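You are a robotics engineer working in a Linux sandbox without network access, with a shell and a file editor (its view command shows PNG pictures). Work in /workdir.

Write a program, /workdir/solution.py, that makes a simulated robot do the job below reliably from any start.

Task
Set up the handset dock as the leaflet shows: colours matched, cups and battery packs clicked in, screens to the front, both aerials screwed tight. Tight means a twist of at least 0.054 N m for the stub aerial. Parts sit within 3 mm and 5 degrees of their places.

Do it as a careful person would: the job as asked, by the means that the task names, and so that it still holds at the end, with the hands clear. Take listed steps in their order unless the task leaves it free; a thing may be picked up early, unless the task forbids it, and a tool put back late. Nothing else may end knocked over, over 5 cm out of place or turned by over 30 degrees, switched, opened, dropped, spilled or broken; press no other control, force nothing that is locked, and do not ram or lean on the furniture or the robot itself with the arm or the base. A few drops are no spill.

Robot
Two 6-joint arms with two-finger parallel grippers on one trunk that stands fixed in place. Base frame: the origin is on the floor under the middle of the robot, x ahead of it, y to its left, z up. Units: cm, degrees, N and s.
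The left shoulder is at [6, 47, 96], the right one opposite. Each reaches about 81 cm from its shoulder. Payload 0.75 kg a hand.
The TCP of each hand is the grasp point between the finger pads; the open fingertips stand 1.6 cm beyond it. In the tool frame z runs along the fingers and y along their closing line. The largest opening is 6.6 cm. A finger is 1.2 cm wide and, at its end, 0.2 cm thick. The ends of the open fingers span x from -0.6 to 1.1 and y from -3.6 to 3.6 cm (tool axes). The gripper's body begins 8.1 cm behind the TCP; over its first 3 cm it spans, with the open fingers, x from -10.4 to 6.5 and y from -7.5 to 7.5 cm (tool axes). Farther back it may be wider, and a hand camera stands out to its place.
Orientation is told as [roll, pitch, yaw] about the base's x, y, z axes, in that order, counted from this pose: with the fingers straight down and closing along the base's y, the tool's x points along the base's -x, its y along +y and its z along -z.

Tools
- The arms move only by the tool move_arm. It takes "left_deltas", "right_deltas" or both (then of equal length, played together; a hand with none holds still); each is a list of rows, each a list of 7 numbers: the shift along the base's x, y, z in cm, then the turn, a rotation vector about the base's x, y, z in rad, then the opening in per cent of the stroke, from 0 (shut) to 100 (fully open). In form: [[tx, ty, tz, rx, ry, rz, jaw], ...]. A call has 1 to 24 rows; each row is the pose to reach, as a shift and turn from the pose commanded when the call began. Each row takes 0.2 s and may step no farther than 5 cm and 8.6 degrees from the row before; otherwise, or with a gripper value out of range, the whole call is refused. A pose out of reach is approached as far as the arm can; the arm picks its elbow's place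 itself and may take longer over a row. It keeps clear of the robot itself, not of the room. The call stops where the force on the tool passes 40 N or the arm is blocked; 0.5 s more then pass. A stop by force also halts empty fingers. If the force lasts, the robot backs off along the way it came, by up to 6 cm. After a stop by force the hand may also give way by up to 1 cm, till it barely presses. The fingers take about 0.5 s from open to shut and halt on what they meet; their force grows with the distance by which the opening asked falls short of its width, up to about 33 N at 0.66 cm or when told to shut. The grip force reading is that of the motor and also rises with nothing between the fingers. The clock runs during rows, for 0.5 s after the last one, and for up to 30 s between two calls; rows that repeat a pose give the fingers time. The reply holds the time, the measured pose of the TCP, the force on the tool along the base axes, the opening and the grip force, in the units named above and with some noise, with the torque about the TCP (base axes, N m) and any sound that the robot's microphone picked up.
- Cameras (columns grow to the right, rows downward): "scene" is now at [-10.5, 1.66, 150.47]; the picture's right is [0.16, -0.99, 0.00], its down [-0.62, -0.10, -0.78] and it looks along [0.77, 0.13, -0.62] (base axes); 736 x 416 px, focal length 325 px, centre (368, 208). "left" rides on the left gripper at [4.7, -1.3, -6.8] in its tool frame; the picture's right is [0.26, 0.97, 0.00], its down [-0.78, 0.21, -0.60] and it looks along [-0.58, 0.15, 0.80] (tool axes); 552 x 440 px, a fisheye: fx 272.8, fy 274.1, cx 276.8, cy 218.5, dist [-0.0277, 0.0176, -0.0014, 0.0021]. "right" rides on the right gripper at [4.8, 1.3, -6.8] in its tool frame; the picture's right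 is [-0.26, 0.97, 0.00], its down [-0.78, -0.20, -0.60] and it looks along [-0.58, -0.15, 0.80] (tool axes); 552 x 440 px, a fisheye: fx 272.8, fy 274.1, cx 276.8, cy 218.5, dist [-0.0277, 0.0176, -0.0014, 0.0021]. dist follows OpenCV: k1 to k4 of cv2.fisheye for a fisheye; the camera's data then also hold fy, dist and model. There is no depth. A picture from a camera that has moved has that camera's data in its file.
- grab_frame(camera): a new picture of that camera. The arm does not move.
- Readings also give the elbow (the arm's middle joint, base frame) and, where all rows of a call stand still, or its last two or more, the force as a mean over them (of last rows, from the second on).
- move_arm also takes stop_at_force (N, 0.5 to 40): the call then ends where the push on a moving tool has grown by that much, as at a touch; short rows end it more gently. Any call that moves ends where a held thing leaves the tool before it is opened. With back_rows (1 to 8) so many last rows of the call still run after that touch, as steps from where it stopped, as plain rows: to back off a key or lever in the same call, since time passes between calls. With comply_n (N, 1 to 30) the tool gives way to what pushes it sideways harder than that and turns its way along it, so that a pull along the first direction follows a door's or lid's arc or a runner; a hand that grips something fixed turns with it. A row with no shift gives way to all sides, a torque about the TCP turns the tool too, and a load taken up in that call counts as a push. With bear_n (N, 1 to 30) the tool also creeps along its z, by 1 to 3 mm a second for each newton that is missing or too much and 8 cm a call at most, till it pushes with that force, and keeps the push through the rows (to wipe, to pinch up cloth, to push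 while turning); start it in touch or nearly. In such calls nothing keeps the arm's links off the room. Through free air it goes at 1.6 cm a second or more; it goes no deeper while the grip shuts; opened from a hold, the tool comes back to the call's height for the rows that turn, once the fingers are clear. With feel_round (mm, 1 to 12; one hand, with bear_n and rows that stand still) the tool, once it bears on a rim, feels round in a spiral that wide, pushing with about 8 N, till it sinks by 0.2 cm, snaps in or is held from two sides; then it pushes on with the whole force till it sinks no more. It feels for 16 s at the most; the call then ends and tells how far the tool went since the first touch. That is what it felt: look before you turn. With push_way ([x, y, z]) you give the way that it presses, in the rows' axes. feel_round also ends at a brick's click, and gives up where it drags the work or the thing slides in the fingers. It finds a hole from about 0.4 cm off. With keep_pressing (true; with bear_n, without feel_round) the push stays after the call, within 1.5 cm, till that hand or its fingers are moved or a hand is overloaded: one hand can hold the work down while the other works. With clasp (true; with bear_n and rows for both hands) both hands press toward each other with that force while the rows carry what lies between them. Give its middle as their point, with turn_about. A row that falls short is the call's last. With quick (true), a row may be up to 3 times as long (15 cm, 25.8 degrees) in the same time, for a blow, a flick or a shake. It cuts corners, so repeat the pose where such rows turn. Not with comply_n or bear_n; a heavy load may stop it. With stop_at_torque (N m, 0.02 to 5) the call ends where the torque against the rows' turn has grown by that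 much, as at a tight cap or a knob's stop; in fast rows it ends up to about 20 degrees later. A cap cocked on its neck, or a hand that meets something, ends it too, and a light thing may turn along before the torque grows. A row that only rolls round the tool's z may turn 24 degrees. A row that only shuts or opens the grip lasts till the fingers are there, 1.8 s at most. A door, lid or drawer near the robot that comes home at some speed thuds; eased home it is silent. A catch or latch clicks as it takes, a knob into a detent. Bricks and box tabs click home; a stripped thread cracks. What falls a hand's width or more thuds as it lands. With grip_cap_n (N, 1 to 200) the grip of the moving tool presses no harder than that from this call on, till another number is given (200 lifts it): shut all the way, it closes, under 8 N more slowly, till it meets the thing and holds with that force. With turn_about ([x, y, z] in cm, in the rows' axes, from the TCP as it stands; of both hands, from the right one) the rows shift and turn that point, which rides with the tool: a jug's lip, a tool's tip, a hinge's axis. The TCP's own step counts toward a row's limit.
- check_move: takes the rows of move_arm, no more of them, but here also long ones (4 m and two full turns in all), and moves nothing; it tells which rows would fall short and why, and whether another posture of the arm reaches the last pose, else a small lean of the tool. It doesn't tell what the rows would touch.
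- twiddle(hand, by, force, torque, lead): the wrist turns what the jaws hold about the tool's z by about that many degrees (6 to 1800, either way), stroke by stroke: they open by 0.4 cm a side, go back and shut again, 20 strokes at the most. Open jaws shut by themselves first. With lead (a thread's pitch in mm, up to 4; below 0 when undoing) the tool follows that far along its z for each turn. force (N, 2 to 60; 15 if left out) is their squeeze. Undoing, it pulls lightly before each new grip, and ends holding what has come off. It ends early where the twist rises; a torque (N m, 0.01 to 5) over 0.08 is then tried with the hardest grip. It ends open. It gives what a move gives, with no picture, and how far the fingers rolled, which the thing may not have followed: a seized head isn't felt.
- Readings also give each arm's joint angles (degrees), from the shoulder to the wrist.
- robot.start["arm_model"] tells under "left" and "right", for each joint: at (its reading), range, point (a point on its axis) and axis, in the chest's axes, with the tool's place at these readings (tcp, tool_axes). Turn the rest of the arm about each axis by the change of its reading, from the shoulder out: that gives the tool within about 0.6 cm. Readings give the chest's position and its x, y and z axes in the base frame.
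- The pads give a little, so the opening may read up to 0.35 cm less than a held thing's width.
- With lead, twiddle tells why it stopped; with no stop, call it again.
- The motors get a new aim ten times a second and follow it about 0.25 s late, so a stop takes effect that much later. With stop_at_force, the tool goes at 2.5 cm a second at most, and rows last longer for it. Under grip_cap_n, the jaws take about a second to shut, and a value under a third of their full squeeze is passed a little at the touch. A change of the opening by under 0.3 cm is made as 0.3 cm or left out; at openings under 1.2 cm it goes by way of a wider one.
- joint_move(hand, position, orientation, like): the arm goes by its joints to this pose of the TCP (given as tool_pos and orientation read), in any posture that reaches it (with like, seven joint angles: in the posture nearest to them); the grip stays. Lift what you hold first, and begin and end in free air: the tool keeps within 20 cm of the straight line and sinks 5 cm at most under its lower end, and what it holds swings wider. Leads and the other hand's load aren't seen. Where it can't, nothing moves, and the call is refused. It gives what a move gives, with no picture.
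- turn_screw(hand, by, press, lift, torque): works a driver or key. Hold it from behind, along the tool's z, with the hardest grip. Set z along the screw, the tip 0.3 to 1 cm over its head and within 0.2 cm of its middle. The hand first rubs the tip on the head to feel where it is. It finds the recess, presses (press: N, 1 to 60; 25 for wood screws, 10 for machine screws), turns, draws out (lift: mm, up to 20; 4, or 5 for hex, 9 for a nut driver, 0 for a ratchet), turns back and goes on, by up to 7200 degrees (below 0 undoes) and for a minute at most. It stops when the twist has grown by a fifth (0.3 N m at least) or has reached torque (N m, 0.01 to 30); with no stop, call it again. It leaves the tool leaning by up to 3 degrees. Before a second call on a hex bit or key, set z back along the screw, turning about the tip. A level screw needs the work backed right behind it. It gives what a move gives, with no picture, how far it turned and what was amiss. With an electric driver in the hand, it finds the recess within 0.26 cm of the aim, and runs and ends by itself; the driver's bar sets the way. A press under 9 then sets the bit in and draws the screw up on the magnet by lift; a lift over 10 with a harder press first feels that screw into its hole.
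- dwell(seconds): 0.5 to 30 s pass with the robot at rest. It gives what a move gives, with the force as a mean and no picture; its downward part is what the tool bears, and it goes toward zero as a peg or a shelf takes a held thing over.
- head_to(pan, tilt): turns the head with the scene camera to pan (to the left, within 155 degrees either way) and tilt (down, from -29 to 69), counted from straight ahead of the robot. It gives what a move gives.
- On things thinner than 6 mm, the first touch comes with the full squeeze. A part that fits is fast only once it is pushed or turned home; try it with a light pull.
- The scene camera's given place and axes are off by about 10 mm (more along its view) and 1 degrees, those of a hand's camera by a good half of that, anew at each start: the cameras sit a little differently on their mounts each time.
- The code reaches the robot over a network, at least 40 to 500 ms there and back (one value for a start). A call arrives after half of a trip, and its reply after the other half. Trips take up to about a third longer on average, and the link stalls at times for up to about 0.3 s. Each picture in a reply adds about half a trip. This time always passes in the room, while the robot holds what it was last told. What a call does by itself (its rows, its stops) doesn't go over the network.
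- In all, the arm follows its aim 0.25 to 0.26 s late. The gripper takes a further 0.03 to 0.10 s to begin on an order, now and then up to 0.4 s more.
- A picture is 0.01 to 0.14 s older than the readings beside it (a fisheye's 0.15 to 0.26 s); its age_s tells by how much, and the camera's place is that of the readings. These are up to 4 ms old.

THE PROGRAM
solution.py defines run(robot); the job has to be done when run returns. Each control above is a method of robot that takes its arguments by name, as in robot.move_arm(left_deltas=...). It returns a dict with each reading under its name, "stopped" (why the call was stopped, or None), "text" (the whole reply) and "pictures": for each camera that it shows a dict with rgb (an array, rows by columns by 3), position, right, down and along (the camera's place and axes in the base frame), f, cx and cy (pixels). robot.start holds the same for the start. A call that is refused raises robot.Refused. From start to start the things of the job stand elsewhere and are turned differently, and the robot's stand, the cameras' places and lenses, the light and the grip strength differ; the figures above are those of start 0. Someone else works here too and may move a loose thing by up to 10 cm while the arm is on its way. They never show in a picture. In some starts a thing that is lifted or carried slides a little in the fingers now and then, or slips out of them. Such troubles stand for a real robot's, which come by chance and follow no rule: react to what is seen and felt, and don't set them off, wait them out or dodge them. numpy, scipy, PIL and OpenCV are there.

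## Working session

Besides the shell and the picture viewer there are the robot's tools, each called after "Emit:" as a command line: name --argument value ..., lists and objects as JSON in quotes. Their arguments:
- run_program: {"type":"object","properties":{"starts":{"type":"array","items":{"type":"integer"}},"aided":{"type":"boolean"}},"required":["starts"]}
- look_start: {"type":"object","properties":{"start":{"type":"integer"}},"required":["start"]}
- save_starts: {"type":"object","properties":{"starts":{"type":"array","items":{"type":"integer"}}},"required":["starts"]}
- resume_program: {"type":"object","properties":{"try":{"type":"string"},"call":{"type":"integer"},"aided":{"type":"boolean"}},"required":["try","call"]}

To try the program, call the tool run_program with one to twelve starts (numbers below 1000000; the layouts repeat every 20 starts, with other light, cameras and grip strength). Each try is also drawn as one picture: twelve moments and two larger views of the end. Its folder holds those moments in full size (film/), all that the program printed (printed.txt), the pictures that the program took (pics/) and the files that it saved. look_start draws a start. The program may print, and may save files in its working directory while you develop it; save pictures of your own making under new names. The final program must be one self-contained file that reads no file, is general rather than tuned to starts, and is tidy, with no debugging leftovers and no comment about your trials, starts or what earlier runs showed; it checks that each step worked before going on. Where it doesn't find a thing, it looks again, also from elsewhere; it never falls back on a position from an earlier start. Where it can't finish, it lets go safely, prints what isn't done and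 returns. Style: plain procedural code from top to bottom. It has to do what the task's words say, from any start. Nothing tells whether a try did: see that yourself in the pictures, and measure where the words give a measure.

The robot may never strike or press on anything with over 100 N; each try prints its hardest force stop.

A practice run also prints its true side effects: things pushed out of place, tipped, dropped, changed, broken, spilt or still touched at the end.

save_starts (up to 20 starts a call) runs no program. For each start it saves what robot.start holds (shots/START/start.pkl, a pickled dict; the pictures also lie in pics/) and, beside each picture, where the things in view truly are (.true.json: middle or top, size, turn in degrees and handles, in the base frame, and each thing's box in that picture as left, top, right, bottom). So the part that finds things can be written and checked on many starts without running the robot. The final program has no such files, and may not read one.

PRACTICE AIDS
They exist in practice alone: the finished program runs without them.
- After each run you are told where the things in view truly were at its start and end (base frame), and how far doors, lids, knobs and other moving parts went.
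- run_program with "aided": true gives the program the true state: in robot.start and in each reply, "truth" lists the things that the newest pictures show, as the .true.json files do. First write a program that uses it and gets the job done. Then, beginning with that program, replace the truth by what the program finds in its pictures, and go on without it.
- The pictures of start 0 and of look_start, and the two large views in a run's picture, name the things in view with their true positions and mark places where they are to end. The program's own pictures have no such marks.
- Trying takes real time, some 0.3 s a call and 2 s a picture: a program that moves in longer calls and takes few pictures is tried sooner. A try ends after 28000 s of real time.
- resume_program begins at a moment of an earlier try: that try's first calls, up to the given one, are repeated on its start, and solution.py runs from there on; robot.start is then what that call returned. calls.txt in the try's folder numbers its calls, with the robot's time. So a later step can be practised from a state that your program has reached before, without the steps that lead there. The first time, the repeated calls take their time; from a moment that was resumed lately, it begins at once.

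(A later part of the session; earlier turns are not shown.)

Emit:
run_program --starts '[620,621,622,623,624,625,626,627,628,629,630,631]'

```text
start 620: the program ran to its end; ended at 3197 s after 1600 calls; force stops 0; side effects: none; picture: runs/048_start620/film.png
truly, at the start (base frame, cm): blue handset middle [59.0, 31.5, 76.9], turned -88.0 degrees; blue stylus middle [46.2, -34.9, 81.0], turned -90.0 degrees; green handset middle [59.0, 40.0, 76.9], turned -92.0 degrees; green stylus middle [46.2, -23.9, 81.0], turned -90.0 degrees; yellow handset middle [59.0, 23.0, 76.9], turned -89.0 degrees; yellow stylus middle [46.2, -29.4, 81.0], turned -90.0 degrees; blue cup middle [63.0, -34.0, 77.7], turned -86.0 degrees; battery pack middle [44.5, 26.0, 76.5], turned -93.0 degrees; green cup middle [63.0, -23.5, 77.7], turned -93.0 degrees; battery pack middle [44.5, 18.0, 76.5], turned -88.0 degrees; yellow cup middle [54.5, -29.5, 77.7], turned -88.0 degrees; battery pack middle [44.5, 10.0, 76.5], turned -86.0 degrees; stub aerial middle [53.5, -21.5, 80.2], turned -90.0 degrees; stub aerial middle [53.5, -37.5, 80.2], turned -90.0 degrees; dock board middle [53.0, 1.0, 76.4], turned -90.0 degrees; charging dock middle [56.5, 1.0, 77.6], turned -90.0 degrees
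truly, at the end (base frame, cm): blue handset middle [57.3, 12.0, 85.1], turned 91.0 degrees; blue stylus middle [53.9, 6.9, 81.3], turned -122.0 degrees; green handset middle [57.5, 2.1, 85.1], turned 91.0 degrees; green stylus middle [54.1, -3.1, 81.3], turned -63.0 degrees; yellow handset middle [57.9, -7.9, 85.1], turned 92.0 degrees; yellow stylus middle [54.4, -13.1, 81.3], turned -77.0 degrees; blue cup middle [57.3, 12.0, 79.9], turned -88.0 degrees; battery pack middle [58.8, 2.1, 85.8], turned 91.0 degrees; green cup middle [57.6, 2.0, 79.9], turned -88.0 degrees; battery pack middle [58.6, 12.1, 85.8], turned 91.0 degrees; yellow cup middle [57.9, -8.0, 79.9], turned -88.0 degrees; battery pack middle [59.2, -7.9, 85.8], turned 92.0 degrees; stub aerial middle [61.6, 16.0, 83.4], turned -52.0 degrees; stub aerial middle [62.5, -13.6, 83.4], turned -115.0 degrees; teal t-shirt middle [47.1, -58.6, 78.7], its own corners (two of the hem, then the upper outer ends) [[47.1, -66.6, 75.2], [46.0, -59.2, 75.1], [56.5, -53.7, 75.1], [38.9, -64.0, 75.1]], the middle of its top edge [48.4, -50.2, 75.5], 19% lying open
truly, parts that move: left drawer of the table slides from 0 (shut) to 310 (open) mm: 0 at the start, 0 to 0 on the way, 0 at the end; right drawer of the table slides from 0 (shut) to 310 (open) mm: 0 at the start, 0 to 0 on the way, 0 at the end; brown mailer left front ear turns from 90 (shut) to 0 (open) degrees: -0 at the start, -0 to -0 on the way, -0 at the end
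The styli lean by 0.8 degrees at most.
The left aerial took a twist of about 0.24 N m.
The right aerial took a twist of about 0.19 N m.
The styli lean by 0.9 degrees at most.
The dock is set up.

start 621: the program ran to its end; ended at 1955 s after 1122 calls; force stops 0; side effects: none; picture: runs/048_start621/film.png
truly, at the start (base frame, cm): blue handset middle [49.0, 21.5, 76.9], turned -88.0 degrees; blue stylus middle [36.2, -44.9, 81.0], turned -90.0 degrees; green handset middle [49.0, 30.0, 76.9], turned -92.0 degrees; green stylus middle [36.2, -33.9, 81.0], turned -90.0 degrees; yellow handset middle [49.0, 13.0, 76.9], turned -89.0 degrees; yellow stylus middle [36.2, -39.4, 81.0], turned -90.0 degrees; blue cup middle [53.0, -44.0, 77.7], turned -86.0 degrees; battery pack middle [34.5, 16.0, 76.5], turned -93.0 degrees; green cup middle [53.0, -33.5, 77.7], turned -93.0 degrees; battery pack middle [34.5, 8.0, 76.5], turned -88.0 degrees; yellow cup middle [44.5, -39.5, 77.7], turned -88.0 degrees; battery pack middle [34.5, 0.0, 76.5], turned -86.0 degrees; stub aerial middle [43.5, -31.5, 80.2], turned -90.0 degrees; stub aerial middle [43.5, -47.5, 80.2], turned -90.0 degrees; charging dock middle [46.5, -9.0, 77.6], turned -90.0 degrees; dock board middle [43.0, -9.0, 76.4], turned -90.0 degrees
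truly, at the end (base frame, cm): blue handset middle [45.2, 2.1, 85.1], turned 93.0 degrees; blue stylus middle [41.9, -3.1, 81.3], turned 14.0 degrees; green handset middle [45.7, -7.8, 85.1], turned 93.0 degrees; green stylus middle [42.3, -13.0, 81.3], turned -30.0 degrees; yellow handset middle [46.2, -17.8, 85.1], turned 93.0 degrees; yellow stylus middle [42.9, -23.0, 81.3], turned -20.0 degrees; blue cup middle [45.2, 2.2, 79.9], turned -87.0 degrees; battery pack middle [47.0, -7.7, 85.8], turned 93.0 degrees; green cup middle [45.7, -7.8, 79.9], turned -87.0 degrees; battery pack middle [46.5, 2.2, 85.8], turned 93.0 degrees; yellow cup middle [46.2, -17.8, 79.9], turned -87.0 degrees; battery pack middle [47.5, -17.7, 85.8], turned 93.0 degrees; stub aerial middle [49.4, 6.2, 83.4], turned -54.0 degrees; stub aerial middle [50.9, -23.4, 83.4], turned 7.0 degrees; teal t-shirt middle [37.1, -68.6, 78.7], its own corners (two of the hem, then the upper outer ends) [[37.0, -76.6, 75.2], [35.9, -69.2, 75.1], [46.4, -63.7, 75.1], [28.8, -74.0, 75.1]], the middle of its top edge [38.4, -60.2, 75.5], 19% lying open; washcloth middle [58.0, -64.8, 77.2], its own corners [[56.9, -69.6, 75.3], [64.1, -60.8, 75.3], [54.6, -62.7, 78.9], [48.7, -71.8, 75.3]], 28% lying open
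truly, parts that move: right drawer of the table slides from 0 (shut) to 310 (open) mm: 0 at the start, 0 to 0 on the way, 0 at the end; left drawer of the table slides from 0 (shut) to 310 (open) mm: 0 at the start, 0 to 0 on the way, 0 at the end
The styli lean by 0.7 degrees at most.
The left aerial took a twist of about 0.20 N m.
The right aerial took a twist of about 0.07 N m.
The styli lean by 0.5 degrees at most.
The dock is set up.

start 622: the program ran to its end; ended at 1870 s after 1042 calls; force stops 0; side effects: none; picture: runs/048_start622/film.png
truly, at the start (base frame, cm): blue handset middle [44.0, 31.5, 76.9], turned -88.0 degrees; blue stylus middle [31.2, -34.9, 81.0], turned -90.0 degrees; green handset middle [44.0, 40.0, 76.9], turned -92.0 degrees; green stylus middle [31.2, -23.9, 81.0], turned -90.0 degrees; yellow handset middle [44.0, 23.0, 76.9], turned -89.0 degrees; yellow stylus middle [31.2, -29.4, 81.0], turned -90.0 degrees; blue cup middle [48.0, -34.0, 77.7], turned -86.0 degrees; battery pack middle [29.5, 26.0, 76.5], turned -93.0 degrees; green cup middle [48.0, -23.5, 77.7], turned -93.0 degrees; battery pack middle [29.5, 18.0, 76.5], turned -88.0 degrees; yellow cup middle [39.5, -29.5, 77.7], turned -88.0 degrees; battery pack middle [29.5, 10.0, 76.5], turned -86.0 degrees; stub aerial middle [38.5, -21.5, 80.2], turned -90.0 degrees; stub aerial middle [38.5, -37.5, 80.2], turned -90.0 degrees; charging dock middle [41.5, 1.0, 77.6], turned -90.0 degrees; dock board middle [38.0, 1.0, 76.4], turned -90.0 degrees
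truly, at the end (base frame, cm): blue handset middle [40.9, 12.1, 85.1], turned 91.0 degrees; blue stylus middle [37.3, 7.0, 81.3], turned 12.0 degrees; green handset middle [41.0, 2.1, 85.1], turned 91.0 degrees; green stylus middle [37.5, -3.0, 81.3], turned -43.0 degrees; yellow handset middle [41.2, -7.8, 85.1], turned 91.0 degrees; yellow stylus middle [37.6, -13.0, 81.3], turned -27.0 degrees; blue cup middle [40.8, 12.1, 79.9], turned -89.0 degrees; green cup middle [41.0, 2.1, 79.9], turned -89.0 degrees; yellow cup middle [41.2, -7.9, 79.9], turned -89.0 degrees; battery pack middle [42.5, -7.8, 85.8], turned 91.0 degrees; stub aerial middle [45.2, 16.0, 83.4], turned -149.0 degrees; stub aerial middle [45.7, -13.6, 83.4], turned -16.0 degrees; teal t-shirt middle [32.1, -58.6, 78.7], its own corners (two of the hem, then the upper outer ends) [[32.0, -66.6, 75.2], [31.0, -59.2, 75.1], [41.4, -53.7, 75.1], [23.8, -64.0, 75.1]], the middle of its top edge [33.4, -50.2, 75.5], 19% lying open; washcloth middle [53.0, -54.8, 77.2], its own corners [[51.9, -59.6, 75.3], [59.1, -50.8, 75.3], [49.6, -52.7, 78.9], [43.7, -61.8, 75.3]], 28% lying open
The styli lean by 0.7 degrees at most.
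The left aerial took a twist of about 0.14 N m.
The right aerial took a twist of about 0.11 N m.
The styli lean by 0.7 degrees at most.
The dock is set up.

start 623: the program ran to its end; ended at 1966 s after 1060 calls; force stops 0; side effects: none; picture: runs/048_start623/film.png
truly, at the start (base frame, cm): blue handset middle [44.0, 26.5, 76.9], turned -88.0 degrees; blue stylus middle [31.2, -39.9, 81.0], turned -90.0 degrees; green handset middle [44.0, 35.0, 76.9], turned -92.0 degrees; green stylus middle [31.2, -28.9, 81.0], turned -90.0 degrees; yellow handset middle [44.0, 18.0, 76.9], turned -89.0 degrees; yellow stylus middle [31.2, -34.4, 81.0], turned -90.0 degrees; blue cup middle [48.0, -39.0, 77.7], turned -86.0 degrees; battery pack middle [29.5, 21.0, 76.5], turned -93.0 degrees; green cup middle [48.0, -28.5, 77.7], turned -93.0 degrees; battery pack middle [29.5, 13.0, 76.5], turned -88.0 degrees; yellow cup middle [39.5, -34.5, 77.7], turned -88.0 degrees; battery pack middle [30.7, 4.8, 76.5], turned 32.0 degrees; stub aerial middle [38.5, -26.5, 80.2], turned -90.0 degrees; stub aerial middle [38.5, -42.5, 80.2], turned -90.0 degrees; charging dock middle [41.5, -4.0, 77.6], turned -90.0 degrees; dock board middle [38.0, -4.0, 76.4], turned -90.0 degrees
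truly, at the end (base frame, cm): blue handset middle [41.7, 7.0, 85.1], turned 89.0 degrees; blue stylus middle [38.1, 2.1, 81.3], turned 127.0 degrees; green handset middle [41.6, -2.9, 85.1], turned 90.0 degrees; green stylus middle [38.1, -7.9, 81.3], turned -47.0 degrees; yellow handset middle [41.5, -12.9, 85.1], turned 89.0 degrees; yellow stylus middle [37.8, -17.9, 81.3], turned -36.0 degrees; blue cup middle [41.8, 7.1, 79.9], turned -91.0 degrees; battery pack middle [42.9, -2.9, 85.8], turned 90.0 degrees; green cup middle [41.6, -2.9, 79.9], turned -91.0 degrees; battery pack middle [43.0, 7.0, 85.8], turned 89.0 degrees; yellow cup middle [41.5, -12.9, 79.9], turned -91.0 degrees; battery pack middle [42.8, -12.9, 85.8], turned 89.0 degrees; stub aerial middle [46.2, 10.8, 83.4], turned -151.0 degrees; stub aerial middle [45.9, -18.8, 83.4], turned -31.0 degrees; teal t-shirt middle [32.1, -63.6, 78.7], its own corners (two of the hem, then the upper outer ends) [[32.0, -71.6, 75.2], [30.9, -64.2, 75.1], [41.4, -58.7, 75.1], [23.8, -69.0, 75.1]], the middle of its top edge [33.4, -55.2, 75.5], 19% lying open; washcloth middle [53.0, -59.8, 77.2], its own corners [[51.9, -64.6, 75.3], [59.1, -55.8, 75.3], [49.6, -57.7, 78.9], [43.7, -66.8, 75.3]], 28% lying open
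At 612 s: stopped in row 5 (left hand): the held thing left the tool; the commanded pose is now the measured one
At 613 s: the pack 2 has left the fingers
At 622 s: looking for the pack 2
The styli lean by 2.4 degrees at most.
The left aerial took a twist of about 0.12 N m.
The right aerial took a twist of about 0.08 N m.
The styli lean by 1.2 degrees at most.
The dock is set up.

start 624: the program ran to its end; ended at 2189 s after 1063 calls; force stops 0; side effects: none; picture: runs/048_start624/film.png
truly, at the start (base frame, cm): blue handset middle [44.0, 31.5, 76.9], turned -88.0 degrees; blue stylus middle [31.2, -34.9, 81.0], turned -90.0 degrees; green handset middle [44.0, 40.0, 76.9], turned -92.0 degrees; green stylus middle [31.2, -23.9, 81.0], turned -90.0 degrees; yellow handset middle [44.0, 23.0, 76.9], turned -89.0 degrees; yellow stylus middle [31.2, -29.4, 81.0], turned -90.0 degrees; blue cup middle [48.0, -34.0, 77.7], turned -86.0 degrees; battery pack middle [29.6, 27.8, 76.5], turned -114.0 degrees; green cup middle [48.0, -23.5, 77.7], turned -93.0 degrees; battery pack middle [29.5, 18.0, 76.5], turned -88.0 degrees; yellow cup middle [39.5, -29.5, 77.7], turned -88.0 degrees; battery pack middle [29.5, 10.0, 76.5], turned -86.0 degrees; stub aerial middle [38.5, -21.5, 80.2], turned -90.0 degrees; stub aerial middle [38.5, -37.5, 80.2], turned -90.0 degrees; charging dock middle [41.5, 1.0, 77.6], turned -90.0 degrees; dock board middle [38.0, 1.0, 76.4], turned -90.0 degrees
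truly, at the end (base frame, cm): blue handset middle [41.8, 12.0, 85.1], turned 90.0 degrees; blue stylus middle [38.2, 7.2, 81.3], turned 7.0 degrees; green handset middle [41.6, 2.0, 85.1], turned 89.0 degrees; green stylus middle [38.0, -2.9, 81.3], turned -65.0 degrees; yellow handset middle [41.5, -7.9, 85.1], turned 89.0 degrees; yellow stylus middle [37.7, -12.9, 81.3], turned -35.0 degrees; blue cup middle [41.8, 12.1, 79.9], turned -91.0 degrees; battery pack middle [42.9, 2.0, 85.8], turned 89.0 degrees; green cup middle [41.7, 2.1, 79.9], turned -91.0 degrees; battery pack middle [43.1, 12.0, 85.8], turned 90.0 degrees; yellow cup middle [41.5, -7.9, 79.9], turned -91.0 degrees; battery pack middle [42.8, -7.9, 85.8], turned 89.0 degrees; stub aerial middle [46.3, 15.8, 83.4], turned -145.0 degrees; stub aerial middle [45.8, -13.8, 83.4], turned -12.0 degrees; teal t-shirt middle [32.1, -58.6, 78.7], its own corners (two of the hem, then the upper outer ends) [[32.0, -66.6, 75.2], [31.0, -59.2, 75.1], [41.4, -53.7, 75.1], [23.8, -64.0, 75.1]], the middle of its top edge [33.4, -50.2, 75.5], 19% lying open; washcloth middle [53.0, -54.8, 77.2], its own corners [[51.9, -59.6, 75.3], [59.1, -50.8, 75.3], [49.6, -52.7, 78.9], [43.7, -61.8, 75.3]], 28% lying open
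At 253 s: stopped in row 5 (right hand): the held thing left the tool; the commanded pose is now the measured one
At 253 s: the blue cup has left the fingers
At 261 s: looking for the blue cup
The styli lean by 1.6 degrees at most.
The left aerial took a twist of about 0.15 N m.
The right aerial took a twist of about 0.14 N m.
The styli lean by 0.9 degrees at most.
The dock is set up.

start 625: the program ran to its end; ended at 2429 s after 1217 calls; force stops 0; side effects: none; picture: runs/048_start625/film.png
truly, at the start (base frame, cm): blue handset middle [49.0, 36.5, 76.9], turned -88.0 degrees; blue stylus middle [36.2, -29.9, 81.0], turned -90.0 degrees; green handset middle [49.0, 45.0, 76.9], turned -92.0 degrees; green stylus middle [36.2, -18.9, 81.0], turned -90.0 degrees; yellow handset middle [49.0, 28.0, 76.9], turned -89.0 degrees; yellow stylus middle [36.2, -24.4, 81.0], turned -90.0 degrees; blue cup middle [53.0, -29.0, 77.7], turned -86.0 degrees; battery pack middle [33.5, 32.3, 76.5], turned 85.0 degrees; green cup middle [53.0, -18.5, 77.7], turned -93.0 degrees; battery pack middle [34.5, 23.0, 76.5], turned -88.0 degrees; yellow cup middle [43.9, -26.4, 77.7], turned 20.0 degrees; battery pack middle [34.5, 15.0, 76.5], turned -86.0 degrees; stub aerial middle [43.5, -16.5, 80.2], turned -90.0 degrees; stub aerial middle [43.5, -32.5, 80.2], turned -90.0 degrees; dock board middle [43.0, 6.0, 76.4], turned -90.0 degrees; charging dock middle [46.5, 6.0, 77.6], turned -90.0 degrees
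truly, at the end (base frame, cm): blue handset middle [45.9, 16.8, 85.1], turned 90.0 degrees; blue stylus middle [42.3, 11.8, 81.3], turned -15.0 degrees; green handset middle [46.0, 6.8, 85.1], turned 90.0 degrees; green stylus middle [42.6, 1.8, 81.3], turned -61.0 degrees; yellow handset middle [46.1, -3.1, 85.1], turned 91.0 degrees; yellow stylus middle [42.7, -8.2, 81.3], turned -56.0 degrees; blue cup middle [45.9, 16.8, 79.9], turned -90.0 degrees; battery pack middle [47.3, 6.8, 85.8], turned 90.0 degrees; green cup middle [46.0, 6.8, 79.9], turned -90.0 degrees; yellow cup middle [46.1, -3.2, 79.9], turned -89.0 degrees; battery pack middle [47.4, -3.1, 85.8], turned 91.0 degrees; stub aerial middle [50.6, -8.9, 83.4], turned 41.0 degrees; teal t-shirt middle [37.1, -53.6, 78.7], its own corners (two of the hem, then the upper outer ends) [[37.1, -61.6, 75.2], [36.0, -54.2, 75.1], [46.5, -48.7, 75.1], [28.9, -59.0, 75.1]], the middle of its top edge [38.4, -45.2, 75.5], 19% lying open; washcloth middle [58.0, -49.8, 77.2], its own corners [[56.9, -54.6, 75.3], [64.1, -45.8, 75.3], [54.6, -47.7, 78.9], [48.7, -56.8, 75.3]], 28% lying open
truly, parts that move: left drawer of the table slides from 0 (shut) to 310 (open) mm: 0 at the start, 0 to 0 on the way, 0 at the end; right drawer of the table slides from 0 (shut) to 310 (open) mm: 0 at the start, 0 to 0 on the way, 0 at the end; brown mailer left front ear turns from 90 (shut) to 0 (open) degrees: -0 at the start, -0 to -0 on the way, -0 at the end
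At 401 s: looking for the yellow cup
The styli lean by 1.6 degrees at most.
The left aerial took a twist of about 0.17 N m.
The right aerial took a twist of about 0.15 N m.
The styli lean by 2.2 degrees at most.
The dock is set up.

start 626: the program ran to its end; ended at 2494 s after 1209 calls; force stops 0; side effects: none; picture: runs/048_start626/film.png
truly, at the start (base frame, cm): blue handset middle [49.0, 31.5, 76.9], turned -88.0 degrees; blue stylus middle [36.2, -34.9, 81.0], turned -90.0 degrees; green handset middle [49.0, 40.0, 76.9], turned -92.0 degrees; green stylus middle [36.2, -23.9, 81.0], turned -90.0 degrees; yellow handset middle [49.0, 23.0, 76.9], turned -89.0 degrees; yellow stylus middle [36.2, -29.4, 81.0], turned -90.0 degrees; blue cup middle [53.0, -34.0, 77.7], turned -86.0 degrees; battery pack middle [33.4, 25.1, 76.5], turned 179.0 degrees; green cup middle [53.0, -23.5, 77.7], turned -93.0 degrees; battery pack middle [34.5, 18.0, 76.5], turned -88.0 degrees; yellow cup middle [44.5, -29.5, 77.7], turned -88.0 degrees; battery pack middle [34.5, 10.0, 76.5], turned -86.0 degrees; stub aerial middle [43.5, -21.5, 80.2], turned -90.0 degrees; stub aerial middle [43.5, -37.5, 80.2], turned -90.0 degrees; charging dock middle [46.5, 1.0, 77.6], turned -90.0 degrees; dock board middle [43.0, 1.0, 76.4], turned -90.0 degrees
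truly, at the end (base frame, cm): blue handset middle [45.9, 11.9, 85.1], turned 90.0 degrees; blue stylus middle [42.3, 7.0, 81.3], turned -11.0 degrees; green handset middle [45.9, 1.9, 85.1], turned 91.0 degrees; green stylus middle [42.3, -3.0, 81.3], turned -51.0 degrees; yellow handset middle [46.0, -8.0, 85.1], turned 90.0 degrees; yellow stylus middle [42.4, -13.0, 81.3], turned -36.0 degrees; blue cup middle [45.8, 12.0, 79.9], turned -90.0 degrees; battery pack middle [47.2, 2.0, 85.8], turned 91.0 degrees; green cup middle [45.9, 2.0, 79.9], turned -90.0 degrees; battery pack middle [47.2, 11.9, 85.8], turned 90.0 degrees; yellow cup middle [46.0, -8.0, 79.9], turned -90.0 degrees; battery pack middle [47.3, -7.9, 85.8], turned 90.0 degrees; stub aerial middle [50.2, 15.8, 83.4], turned -114.0 degrees; stub aerial middle [50.4, -13.8, 83.4], turned -52.0 degrees; teal t-shirt middle [37.1, -58.6, 78.7], its own corners (two of the hem, then the upper outer ends) [[37.0, -66.6, 75.2], [36.0, -59.2, 75.1], [46.4, -53.7, 75.1], [28.8, -64.0, 75.1]], the middle of its top edge [38.4, -50.2, 75.5], 19% lying open; washcloth middle [58.0, -54.8, 77.2], its own corners [[56.9, -59.6, 75.3], [64.1, -50.8, 75.3], [54.6, -52.7, 78.9], [48.7, -61.8, 75.3]], 28% lying open
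truly, parts that move: left drawer of the table slides from 0 (shut) to 310 (open) mm: 0 at the start, 0 to 0 on the way, 0 at the end; right drawer of the table slides from 0 (shut) to 310 (open) mm: 0 at the start, 0 to 0 on the way, 0 at the end
The styli lean by 1.1 degrees at most.
The left aerial took a twist of about 0.19 N m.
The right aerial took a twist of about 0.18 N m.
The styli lean by 0.6 degrees at most.
The dock is set up.

start 627: the program ran to its end; ended at 2637 s after 1539 calls; force stops 0; side effects: none; picture: runs/048_start627/film.png
truly, at the start (base frame, cm): blue handset middle [59.0, 31.5, 76.9], turned -88.0 degrees; blue stylus middle [46.2, -34.9, 81.0], turned -90.0 degrees; green handset middle [60.9, 39.2, 76.9], turned -83.0 degrees; green stylus middle [46.2, -23.9, 81.0], turned -90.0 degrees; yellow handset middle [59.0, 23.0, 76.9], turned -89.0 degrees; yellow stylus middle [46.2, -29.4, 81.0], turned -90.0 degrees; blue cup middle [62.0, -32.2, 77.7], turned -72.0 degrees; battery pack middle [43.6, 24.2, 76.5], turned 89.0 degrees; green cup middle [63.0, -23.5, 77.7], turned -93.0 degrees; battery pack middle [44.5, 18.0, 76.5], turned -88.0 degrees; yellow cup middle [54.5, -29.5, 77.7], turned -88.0 degrees; battery pack middle [44.5, 10.0, 76.5], turned -86.0 degrees; stub aerial middle [53.5, -21.5, 80.2], turned -90.0 degrees; stub aerial middle [53.5, -37.5, 80.2], turned -90.0 degrees; charging dock middle [56.5, 1.0, 77.6], turned -90.0 degrees; dock board middle [53.0, 1.0, 76.4], turned -90.0 degrees
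truly, at the end (base frame, cm): blue handset middle [56.6, 11.6, 85.1], turned 89.0 degrees; blue stylus middle [52.9, 6.7, 81.3], turned -135.0 degrees; green handset middle [56.4, 1.6, 85.1], turned 89.0 degrees; green stylus middle [52.7, -3.4, 81.3], turned -55.0 degrees; yellow handset middle [56.2, -8.3, 85.1], turned 89.0 degrees; yellow stylus middle [52.5, -13.4, 81.3], turned -58.0 degrees; blue cup middle [56.6, 11.6, 79.9], turned -91.0 degrees; battery pack middle [57.7, 1.6, 85.8], turned 89.0 degrees; green cup middle [56.4, 1.6, 79.9], turned -91.0 degrees; yellow cup middle [56.1, -8.4, 79.9], turned -91.0 degrees; battery pack middle [57.5, -8.4, 85.8], turned 89.0 degrees; stub aerial middle [61.1, 15.3, 83.4], turned -49.0 degrees; stub aerial middle [60.4, -14.3, 83.4], turned 21.0 degrees; teal t-shirt middle [47.1, -58.6, 78.7], its own corners (two of the hem, then the upper outer ends) [[47.1, -66.6, 75.2], [46.0, -59.2, 75.1], [56.5, -53.7, 75.1], [38.9, -64.0, 75.1]], the middle of its top edge [48.4, -50.2, 75.5], 19% lying open
truly, parts that move: left drawer of the table slides from 0 (shut) to 310 (open) mm: 0 at the start, 0 to 0 on the way, 0 at the end; right drawer of the table slides from 0 (shut) to 310 (open) mm: 0 at the start, 0 to 0 on the way, 0 at the end; brown mailer left front ear turns from 90 (shut) to 0 (open) degrees: -0 at the start, -0 to -0 on the way, -0 at the end
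At 138 s: looking for the blue cup
At 169 s: looking for the green cup
The styli lean by 1.3 degrees at most.
The left aerial took a twist of about 0.22 N m.
The right aerial took a twist of about 0.22 N m.
The styli lean by 1.7 degrees at most.
The dock is set up.

start 628: the program ran to its end; ended at 2015 s after 1176 calls; force stops 0; side effects: none; picture: runs/048_start628/film.png
truly, at the start (base frame, cm): blue handset middle [49.0, 36.5, 76.9], turned -88.0 degrees; blue stylus middle [36.2, -29.9, 81.0], turned -90.0 degrees; green handset middle [49.0, 45.0, 76.9], turned -92.0 degrees; green stylus middle [36.2, -18.9, 81.0], turned -90.0 degrees; yellow handset middle [49.0, 28.0, 76.9], turned -89.0 degrees; yellow stylus middle [36.2, -24.4, 81.0], turned -90.0 degrees; blue cup middle [53.9, -30.2, 77.7], turned -55.0 degrees; battery pack middle [32.5, 31.7, 76.5], turned 144.0 degrees; green cup middle [53.0, -18.5, 77.7], turned -93.0 degrees; battery pack middle [34.5, 23.0, 76.5], turned -88.0 degrees; yellow cup middle [44.5, -24.5, 77.7], turned -88.0 degrees; battery pack middle [34.5, 15.0, 76.5], turned -86.0 degrees; stub aerial middle [43.5, -16.5, 80.2], turned -90.0 degrees; stub aerial middle [43.5, -32.5, 80.2], turned -90.0 degrees; dock board middle [43.0, 6.0, 76.4], turned -90.0 degrees; charging dock middle [46.5, 6.0, 77.6], turned -90.0 degrees
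truly, at the end (base frame, cm): blue handset middle [46.5, 17.0, 85.1], turned 91.0 degrees; blue stylus middle [42.9, 12.0, 81.3], turned -29.0 degrees; green handset middle [46.6, 7.0, 85.1], turned 90.0 degrees; green stylus middle [42.9, 2.0, 81.3], turned -62.0 degrees; yellow handset middle [46.6, -2.9, 85.1], turned 90.0 degrees; yellow stylus middle [43.0, -8.0, 81.3], turned -78.0 degrees; blue cup middle [46.5, 17.0, 79.9], turned -89.0 degrees; green cup middle [46.5, 7.0, 79.9], turned -90.0 degrees; battery pack middle [47.8, 17.0, 85.8], turned 91.0 degrees; yellow cup middle [46.6, -3.0, 79.9], turned -90.0 degrees; battery pack middle [47.9, -2.9, 85.8], turned 90.0 degrees; stub aerial middle [51.0, -8.7, 83.4], turned -57.0 degrees; teal t-shirt middle [37.1, -53.6, 78.7], its own corners (two of the hem, then the upper outer ends) [[37.1, -61.6, 75.2], [36.0, -54.2, 75.1], [46.5, -48.7, 75.1], [28.9, -59.0, 75.1]], the middle of its top edge [38.4, -45.2, 75.5], 19% lying open; washcloth middle [58.0, -49.8, 77.2], its own corners [[56.9, -54.6, 75.3], [64.1, -45.8, 75.3], [54.6, -47.7, 78.9], [48.7, -56.8, 75.3]], 28% lying open
truly, parts that move: left drawer of the table slides from 0 (shut) to 310 (open) mm: 0 at the start, 0 to 0 on the way, 0 at the end; right drawer of the table slides from 0 (shut) to 310 (open) mm: 0 at the start, 0 to 0 on the way, 0 at the end; brown mailer left front ear turns from 90 (shut) to 0 (open) degrees: -0 at the start, -0 to -0 on the way, -0 at the end
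At 619 s: the blue handset is set aside for a new grasp
The styli lean by 1.5 degrees at most.
The left aerial took a twist of about 0.13 N m.
The right aerial took a twist of about 0.20 N m.
The styli lean by 0.7 degrees at most.
The dock is set up.

start 629: the program ran to its end; ended at 3080 s after 1575 calls; force stops 0; side effects: none; picture: runs/048_start629/film.png
truly, at the start (base frame, cm): blue handset middle [59.0, 31.5, 76.9], turned -88.0 degrees; blue stylus middle [46.2, -34.9, 81.0], turned -90.0 degrees; green handset middle [57.9, 40.9, 76.9], turned 113.0 degrees; green stylus middle [46.2, -23.9, 81.0], turned -90.0 degrees; yellow handset middle [59.0, 23.0, 76.9], turned -89.0 degrees; yellow stylus middle [46.2, -29.4, 81.0], turned -90.0 degrees; blue cup middle [62.2, -33.3, 77.7], turned -124.0 degrees; battery pack middle [44.5, 26.0, 76.5], turned -93.0 degrees; green cup middle [63.0, -23.5, 77.7], turned -93.0 degrees; battery pack middle [44.5, 18.0, 76.5], turned -88.0 degrees; yellow cup middle [54.5, -29.5, 77.7], turned -88.0 degrees; battery pack middle [44.5, 10.0, 76.5], turned -86.0 degrees; stub aerial middle [53.5, -21.5, 80.2], turned -90.0 degrees; stub aerial middle [53.5, -37.5, 80.2], turned -90.0 degrees; dock board middle [53.0, 1.0, 76.4], turned -90.0 degrees; charging dock middle [56.5, 1.0, 77.6], turned -90.0 degrees
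truly, at the end (base frame, cm): blue handset middle [57.2, 12.0, 85.1], turned 91.0 degrees; blue stylus middle [53.8, 6.9, 81.3], turned -7.0 degrees; green handset middle [57.5, 2.1, 85.1], turned 92.0 degrees; green stylus middle [54.1, -3.0, 81.3], turned -62.0 degrees; yellow handset middle [57.8, -7.9, 85.1], turned 92.0 degrees; yellow stylus middle [54.3, -13.1, 81.3], turned -75.0 degrees; blue cup middle [57.2, 12.1, 79.9], turned -88.0 degrees; battery pack middle [58.8, 2.2, 85.8], turned 92.0 degrees; green cup middle [57.5, 2.1, 79.9], turned -88.0 degrees; battery pack middle [58.5, 12.0, 85.8], turned 91.0 degrees; yellow cup middle [57.8, -7.9, 79.9], turned -88.0 degrees; battery pack middle [59.1, -7.8, 85.8], turned 92.0 degrees; stub aerial middle [61.5, 16.0, 83.4], turned -57.0 degrees; stub aerial middle [62.4, -13.6, 83.4], turned -68.0 degrees; teal t-shirt middle [47.1, -58.6, 78.7], its own corners (two of the hem, then the upper outer ends) [[47.0, -66.6, 75.2], [46.0, -59.2, 75.1], [56.4, -53.7, 75.1], [38.8, -64.0, 75.1]], the middle of its top edge [48.4, -50.3, 75.5], 19% lying open
truly, parts that move: left drawer of the table slides from 0 (shut) to 310 (open) mm: 0 at the start, 0 to 0 on the way, 0 at the end; right drawer of the table slides from 0 (shut) to 310 (open) mm: 0 at the start, 0 to 0 on the way, 0 at the end; brown mailer left front ear turns from 90 (shut) to 0 (open) degrees: -0 at the start, -0 to -0 on the way, -0 at the end
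The styli lean by 2.1 degrees at most.
The left aerial took a twist of about 0.20 N m.
The right aerial took a twist of about 0.15 N m.
The styli lean by 0.3 degrees at most.
The dock is set up.

start 630: the program ran to its end; ended at 2096 s after 1077 calls; force stops 0; side effects: none; picture: runs/048_start630/film.png
truly, at the start (base frame, cm): blue handset middle [49.0, 36.5, 76.9], turned -88.0 degrees; blue stylus middle [36.2, -29.9, 81.0], turned -90.0 degrees; green handset middle [49.0, 45.0, 76.9], turned -92.0 degrees; green stylus middle [36.2, -18.9, 81.0], turned -90.0 degrees; yellow handset middle [49.0, 28.0, 76.9], turned -89.0 degrees; yellow stylus middle [36.2, -24.4, 81.0], turned -90.0 degrees; blue cup middle [53.0, -29.0, 77.7], turned -86.0 degrees; battery pack middle [34.5, 31.0, 76.5], turned -93.0 degrees; green cup middle [53.0, -18.5, 77.7], turned -93.0 degrees; battery pack middle [34.5, 23.0, 76.5], turned -88.0 degrees; yellow cup middle [44.5, -24.5, 77.7], turned -88.0 degrees; battery pack middle [34.5, 15.0, 76.5], turned -86.0 degrees; stub aerial middle [43.5, -16.5, 80.2], turned -90.0 degrees; stub aerial middle [43.5, -32.5, 80.2], turned -90.0 degrees; charging dock middle [46.5, 6.0, 77.6], turned -90.0 degrees; dock board middle [43.0, 6.0, 76.4], turned -90.0 degrees
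truly, at the end (base frame, cm): blue handset middle [46.3, 16.9, 85.1], turned 89.0 degrees; blue stylus middle [42.6, 12.0, 81.3], turned -23.0 degrees; green handset middle [46.2, 6.9, 85.1], turned 90.0 degrees; green stylus middle [42.5, 2.0, 81.3], turned -61.0 degrees; yellow handset middle [46.1, -3.0, 85.1], turned 89.0 degrees; yellow stylus middle [42.4, -8.0, 81.3], turned -2.0 degrees; blue cup middle [46.3, 17.0, 79.9], turned -91.0 degrees; green cup middle [46.2, 7.0, 79.9], turned -91.0 degrees; battery pack middle [47.6, 16.9, 85.8], turned 89.0 degrees; yellow cup middle [46.1, -3.0, 79.9], turned -91.0 degrees; battery pack middle [47.4, -3.0, 85.8], turned 89.0 degrees; stub aerial middle [50.4, -8.9, 83.4], turned -111.0 degrees; teal t-shirt middle [37.1, -53.6, 78.7], its own corners (two of the hem, then the upper outer ends) [[37.1, -61.6, 75.2], [36.0, -54.2, 75.1], [46.5, -48.7, 75.1], [28.9, -59.0, 75.1]], the middle of its top edge [38.4, -45.2, 75.5], 19% lying open; washcloth middle [58.0, -49.8, 77.2], its own corners [[56.9, -54.6, 75.3], [64.1, -45.8, 75.3], [54.6, -47.7, 78.9], [48.7, -56.8, 75.3]], 28% lying open
truly, parts that move: left drawer of the table slides from 0 (shut) to 310 (open) mm: 0 at the start, 0 to 0 on the way, 0 at the end; right drawer of the table slides from 0 (shut) to 310 (open) mm: 0 at the start, 0 to 0 on the way, 0 at the end
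The styli lean by 0.3 degrees at most.
The left aerial took a twist of about 0.06 N m.
At 1716 s: the aerial 2 is set aside for a new grasp
The right aerial took a twist of about 0.10 N m.
The styli lean by 0.7 degrees at most.
The dock is set up.

start 631: the program ran to its end; ended at 3356 s after 1638 calls; force stops 0; side effects: none; picture: runs/048_start631/film.png
truly, at the start (base frame, cm): blue handset middle [59.0, 26.5, 76.9], turned -88.0 degrees; blue stylus middle [46.2, -39.9, 81.0], turned -90.0 degrees; green handset middle [57.7, 36.3, 76.9], turned 103.0 degrees; green stylus middle [46.2, -28.9, 81.0], turned -90.0 degrees; yellow handset middle [59.0, 18.0, 76.9], turned -89.0 degrees; yellow stylus middle [46.2, -34.4, 81.0], turned -90.0 degrees; blue cup middle [63.0, -39.0, 77.7], turned -86.0 degrees; battery pack middle [44.5, 21.0, 76.5], turned -93.0 degrees; green cup middle [63.0, -28.5, 77.7], turned -93.0 degrees; battery pack middle [44.5, 13.0, 76.5], turned -88.0 degrees; yellow cup middle [54.5, -34.5, 77.7], turned -88.0 degrees; battery pack middle [44.5, 5.0, 76.5], turned -86.0 degrees; stub aerial middle [53.5, -26.5, 80.2], turned -90.0 degrees; stub aerial middle [53.5, -42.5, 80.2], turned -90.0 degrees; dock board middle [53.0, -4.0, 76.4], turned -90.0 degrees; charging dock middle [56.5, -4.0, 77.6], turned -90.0 degrees
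truly, at the end (base frame, cm): blue handset middle [56.1, 6.3, 85.1], turned 92.0 degrees; blue stylus middle [52.7, 1.2, 81.3], turned -43.0 degrees; green handset middle [56.3, -3.6, 85.1], turned 92.0 degrees; green stylus middle [53.0, -8.7, 81.3], turned -58.0 degrees; yellow handset middle [56.7, -13.6, 85.1], turned 92.0 degrees; yellow stylus middle [53.3, -18.8, 81.3], turned -77.0 degrees; blue cup middle [56.1, 6.4, 79.9], turned -88.0 degrees; battery pack middle [57.6, -3.5, 85.8], turned 92.0 degrees; green cup middle [56.4, -3.6, 79.9], turned -88.0 degrees; battery pack middle [57.4, 6.4, 85.8], turned 92.0 degrees; yellow cup middle [56.7, -13.6, 79.9], turned -88.0 degrees; battery pack middle [58.0, -13.5, 85.8], turned 92.0 degrees; stub aerial middle [60.3, 10.3, 83.4], turned -49.0 degrees; stub aerial middle [61.3, -19.3, 83.4], turned -71.0 degrees; teal t-shirt middle [47.1, -63.6, 78.7], its own corners (two of the hem, then the upper outer ends) [[47.0, -71.6, 75.2], [45.9, -64.2, 75.1], [56.4, -58.7, 75.1], [38.8, -69.0, 75.1]], the middle of its top edge [48.4, -55.3, 75.5], 19% lying open
truly, parts that move: left drawer of the table slides from 0 (shut) to 310 (open) mm: 0 at the start, 0 to 0 on the way, 0 at the end; right drawer of the table slides from 0 (shut) to 310 (open) mm: 0 at the start, 0 to 0 on the way, 0 at the end; brown mailer left front ear turns from 90 (shut) to 0 (open) degrees: -0 at the start, -0 to -0 on the way, -0 at the end
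The styli lean by 2.1 degrees at most.
The left aerial took a twist of about 0.13 N m.
The right aerial took a twist of about 0.08 N m.
The styli lean by 0.9 degrees at most.
The dock is set up.
```

```bash
cd /workdir && cat dev/back.py | head -40; python3 dev/back.py 048_start622,41.0,2.1 048_start625,46.0,6.8 048_start627,56.4,1.6 048_start628,46.5,7.0 048_start630,46.2,7.0
```

```text
"""latest hand pictures that see the backs of the handsets / the left aerial"""
import sys,glob,os,json,numpy as np
from PIL import Image, ImageDraw
W,H=440,350
rows=[]
for a in sys.argv[1:]:
    d,x,y=a.split(','); x,y=float(x),float(y)
    fs=sorted(glob.glob(f'runs/{d}/pics/*t.png'),key=lambda f:int(os.path.basename(f).split('_')[0]))
    out=[]
    for tgt,need in (([x+2.2,y+10,85.8],1),([x+2.2,y,85.8],1),([x+4.4,y+13.8,80],0)):
        best=None
        for k,f in enumerate(fs):
            if k<len(fs)*0.55: continue
            j=json.load(open(f[:-3]+'json')); p=np.array(j['position']); v=np.array(tgt)-p; L=np.linalg.norm(v); v/=L
            c=v@j['along']; up=-(v@j['down'])
            if c<0.72: continue
            s=(min(-v[0],0.15)*5 if need else min(-v[1],0.2)*5)+k/len(fs)-0.01*L+0.5*min(up,0.2)
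            if best is None or s>best[0]: best=(s,f)
        out.append(best[1])
    rows.append(out)
im=Image.new('RGB',(W*3,H*len(rows)))
for r,fs in enumerate(rows):
    for k,f in enumerate(fs):
        p=Image.open(f).convert('RGB').resize((W,H)).point(lambda v:min(255,int(255*(v/255)**0.7)))
        ImageDraw.Draw(p).text((4,4),f.split('/')[1]+' '+os.path.basename(f),fill='yellow')
        im.paste(p,(W*k,H*r))
im.save('/tmp/v.png')
```

View /tmp/v.png

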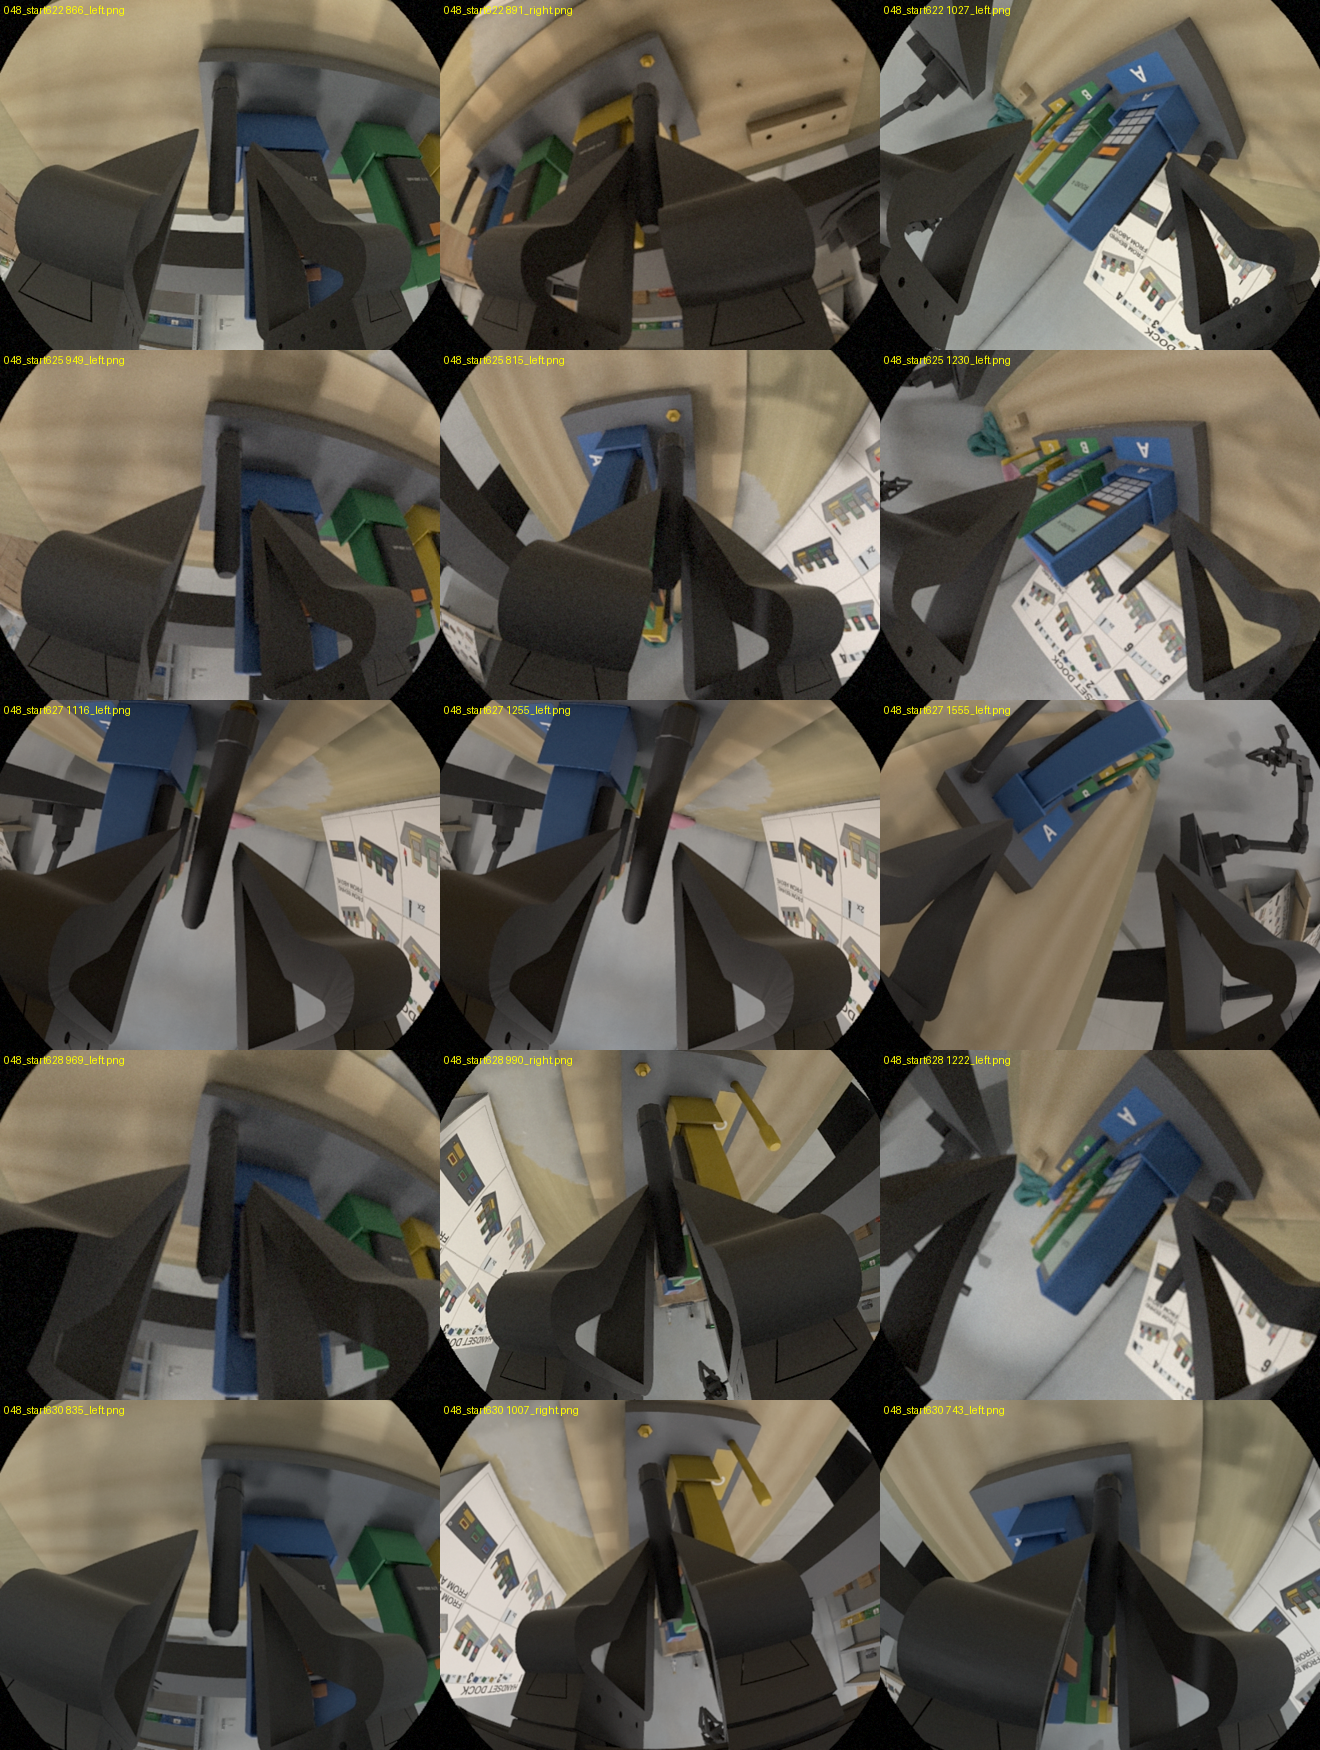

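```bash
cd /workdir && cmp solution.py keep/final_048.py && echo "identical to tested build" && python3 -m py_compile solution.py && wc -l solution.py && grep -nE "open\(|pickle|\.load\(|imwrite|\.save\(|truth|aided" solution.py | head; ls; ls -d */ | head -50
```

```text
identical to tested build
2400 solution.py
2095:def lies_open(handset):
2119:    if not (lies_open(handset) and plan(pack, pack_seat(handset))) and not set_on_board(handset, X):
2124:    held = fetch(pack, lambda: pack_seat(handset) if lies_open(handset) else None, handset)
__pycache__
dev
keep
pics
runs
shots
solution.py
src
start0
summ.py
__pycache__/
dev/
keep/
pics/
runs/
shots/
src/
start0/
```

```bash
cd /workdir && for f in $(find . -path '*048*' -name printed.txt | sort); do echo "=== $f"; tail -n 25 "$f" | cut -c1-220; done
```

```text
=== ./runs/048_start620/printed.txt
The styli lean by 0.8 degrees at most.
The left aerial took a twist of about 0.24 N m.
The right aerial took a twist of about 0.19 N m.
The styli lean by 0.9 degrees at most.
The dock is set up.
=== ./runs/048_start621/printed.txt
The styli lean by 0.7 degrees at most.
The left aerial took a twist of about 0.20 N m.
The right aerial took a twist of about 0.07 N m.
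The styli lean by 0.5 degrees at most.
The dock is set up.
=== ./runs/048_start622/printed.txt
The styli lean by 0.7 degrees at most.
The left aerial took a twist of about 0.14 N m.
The right aerial took a twist of about 0.11 N m.
The styli lean by 0.7 degrees at most.
The dock is set up.
=== ./runs/048_start623/printed.txt
At 612 s: stopped in row 5 (left hand): the held thing left the tool; the commanded pose is now the measured one
At 613 s: the pack 2 has left the fingers
At 622 s: looking for the pack 2
The styli lean by 2.4 degrees at most.
The left aerial took a twist of about 0.12 N m.
The right aerial took a twist of about 0.08 N m.
The styli lean by 1.2 degrees at most.
The dock is set up.
=== ./runs/048_start624/printed.txt
At 253 s: stopped in row 5 (right hand): the held thing left the tool; the commanded pose is now the measured one
At 253 s: the blue cup has left the fingers
At 261 s: looking for the blue cup
The styli lean by 1.6 degrees at most.
The left aerial took a twist of about 0.15 N m.
The right aerial took a twist of about 0.14 N m.
The styli lean by 0.9 degrees at most.
The dock is set up.
=== ./runs/048_start625/printed.txt
At 401 s: looking for the yellow cup
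The styli lean by 1.6 degrees at most.
The left aerial took a twist of about 0.17 N m.
The right aerial took a twist of about 0.15 N m.
The styli lean by 2.2 degrees at most.
The dock is set up.
=== ./runs/048_start626/printed.txt
The styli lean by 1.1 degrees at most.
The left aerial took a twist of about 0.19 N m.
The right aerial took a twist of about 0.18 N m.
The styli lean by 0.6 degrees at most.
The dock is set up.
=== ./runs/048_start627/printed.txt
At 138 s: looking for the blue cup
At 169 s: looking for the green cup
The styli lean by 1.3 degrees at most.
The left aerial took a twist of about 0.22 N m.
The right aerial took a twist of about 0.22 N m.
The styli lean by 1.7 degrees at most.
The dock is set up.
=== ./runs/048_start628/printed.txt
At 619 s: the blue handset is set aside for a new grasp
The styli lean by 1.5 degrees at most.
The left aerial took a twist of about 0.13 N m.
The right aerial took a twist of about 0.20 N m.
The styli lean by 0.7 degrees at most.
The dock is set up.
=== ./runs/048_start629/printed.txt
The styli lean by 2.1 degrees at most.
The left aerial took a twist of about 0.20 N m.
The right aerial took a twist of about 0.15 N m.
The styli lean by 0.3 degrees at most.
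The dock is set up.
=== ./runs/048_start630/printed.txt
The styli lean by 0.3 degrees at most.
The left aerial took a twist of about 0.06 N m.
At 1716 s: the aerial 2 is set aside for a new grasp
The right aerial took a twist of about 0.10 N m.
The styli lean by 0.7 degrees at most.
The dock is set up.
=== ./runs/048_start631/printed.txt
The styli lean by 2.1 degrees at most.
The left aerial took a twist of about 0.13 N m.
The right aerial took a twist of about 0.08 N m.
The styli lean by 0.9 degrees at most.
The dock is set up.
```

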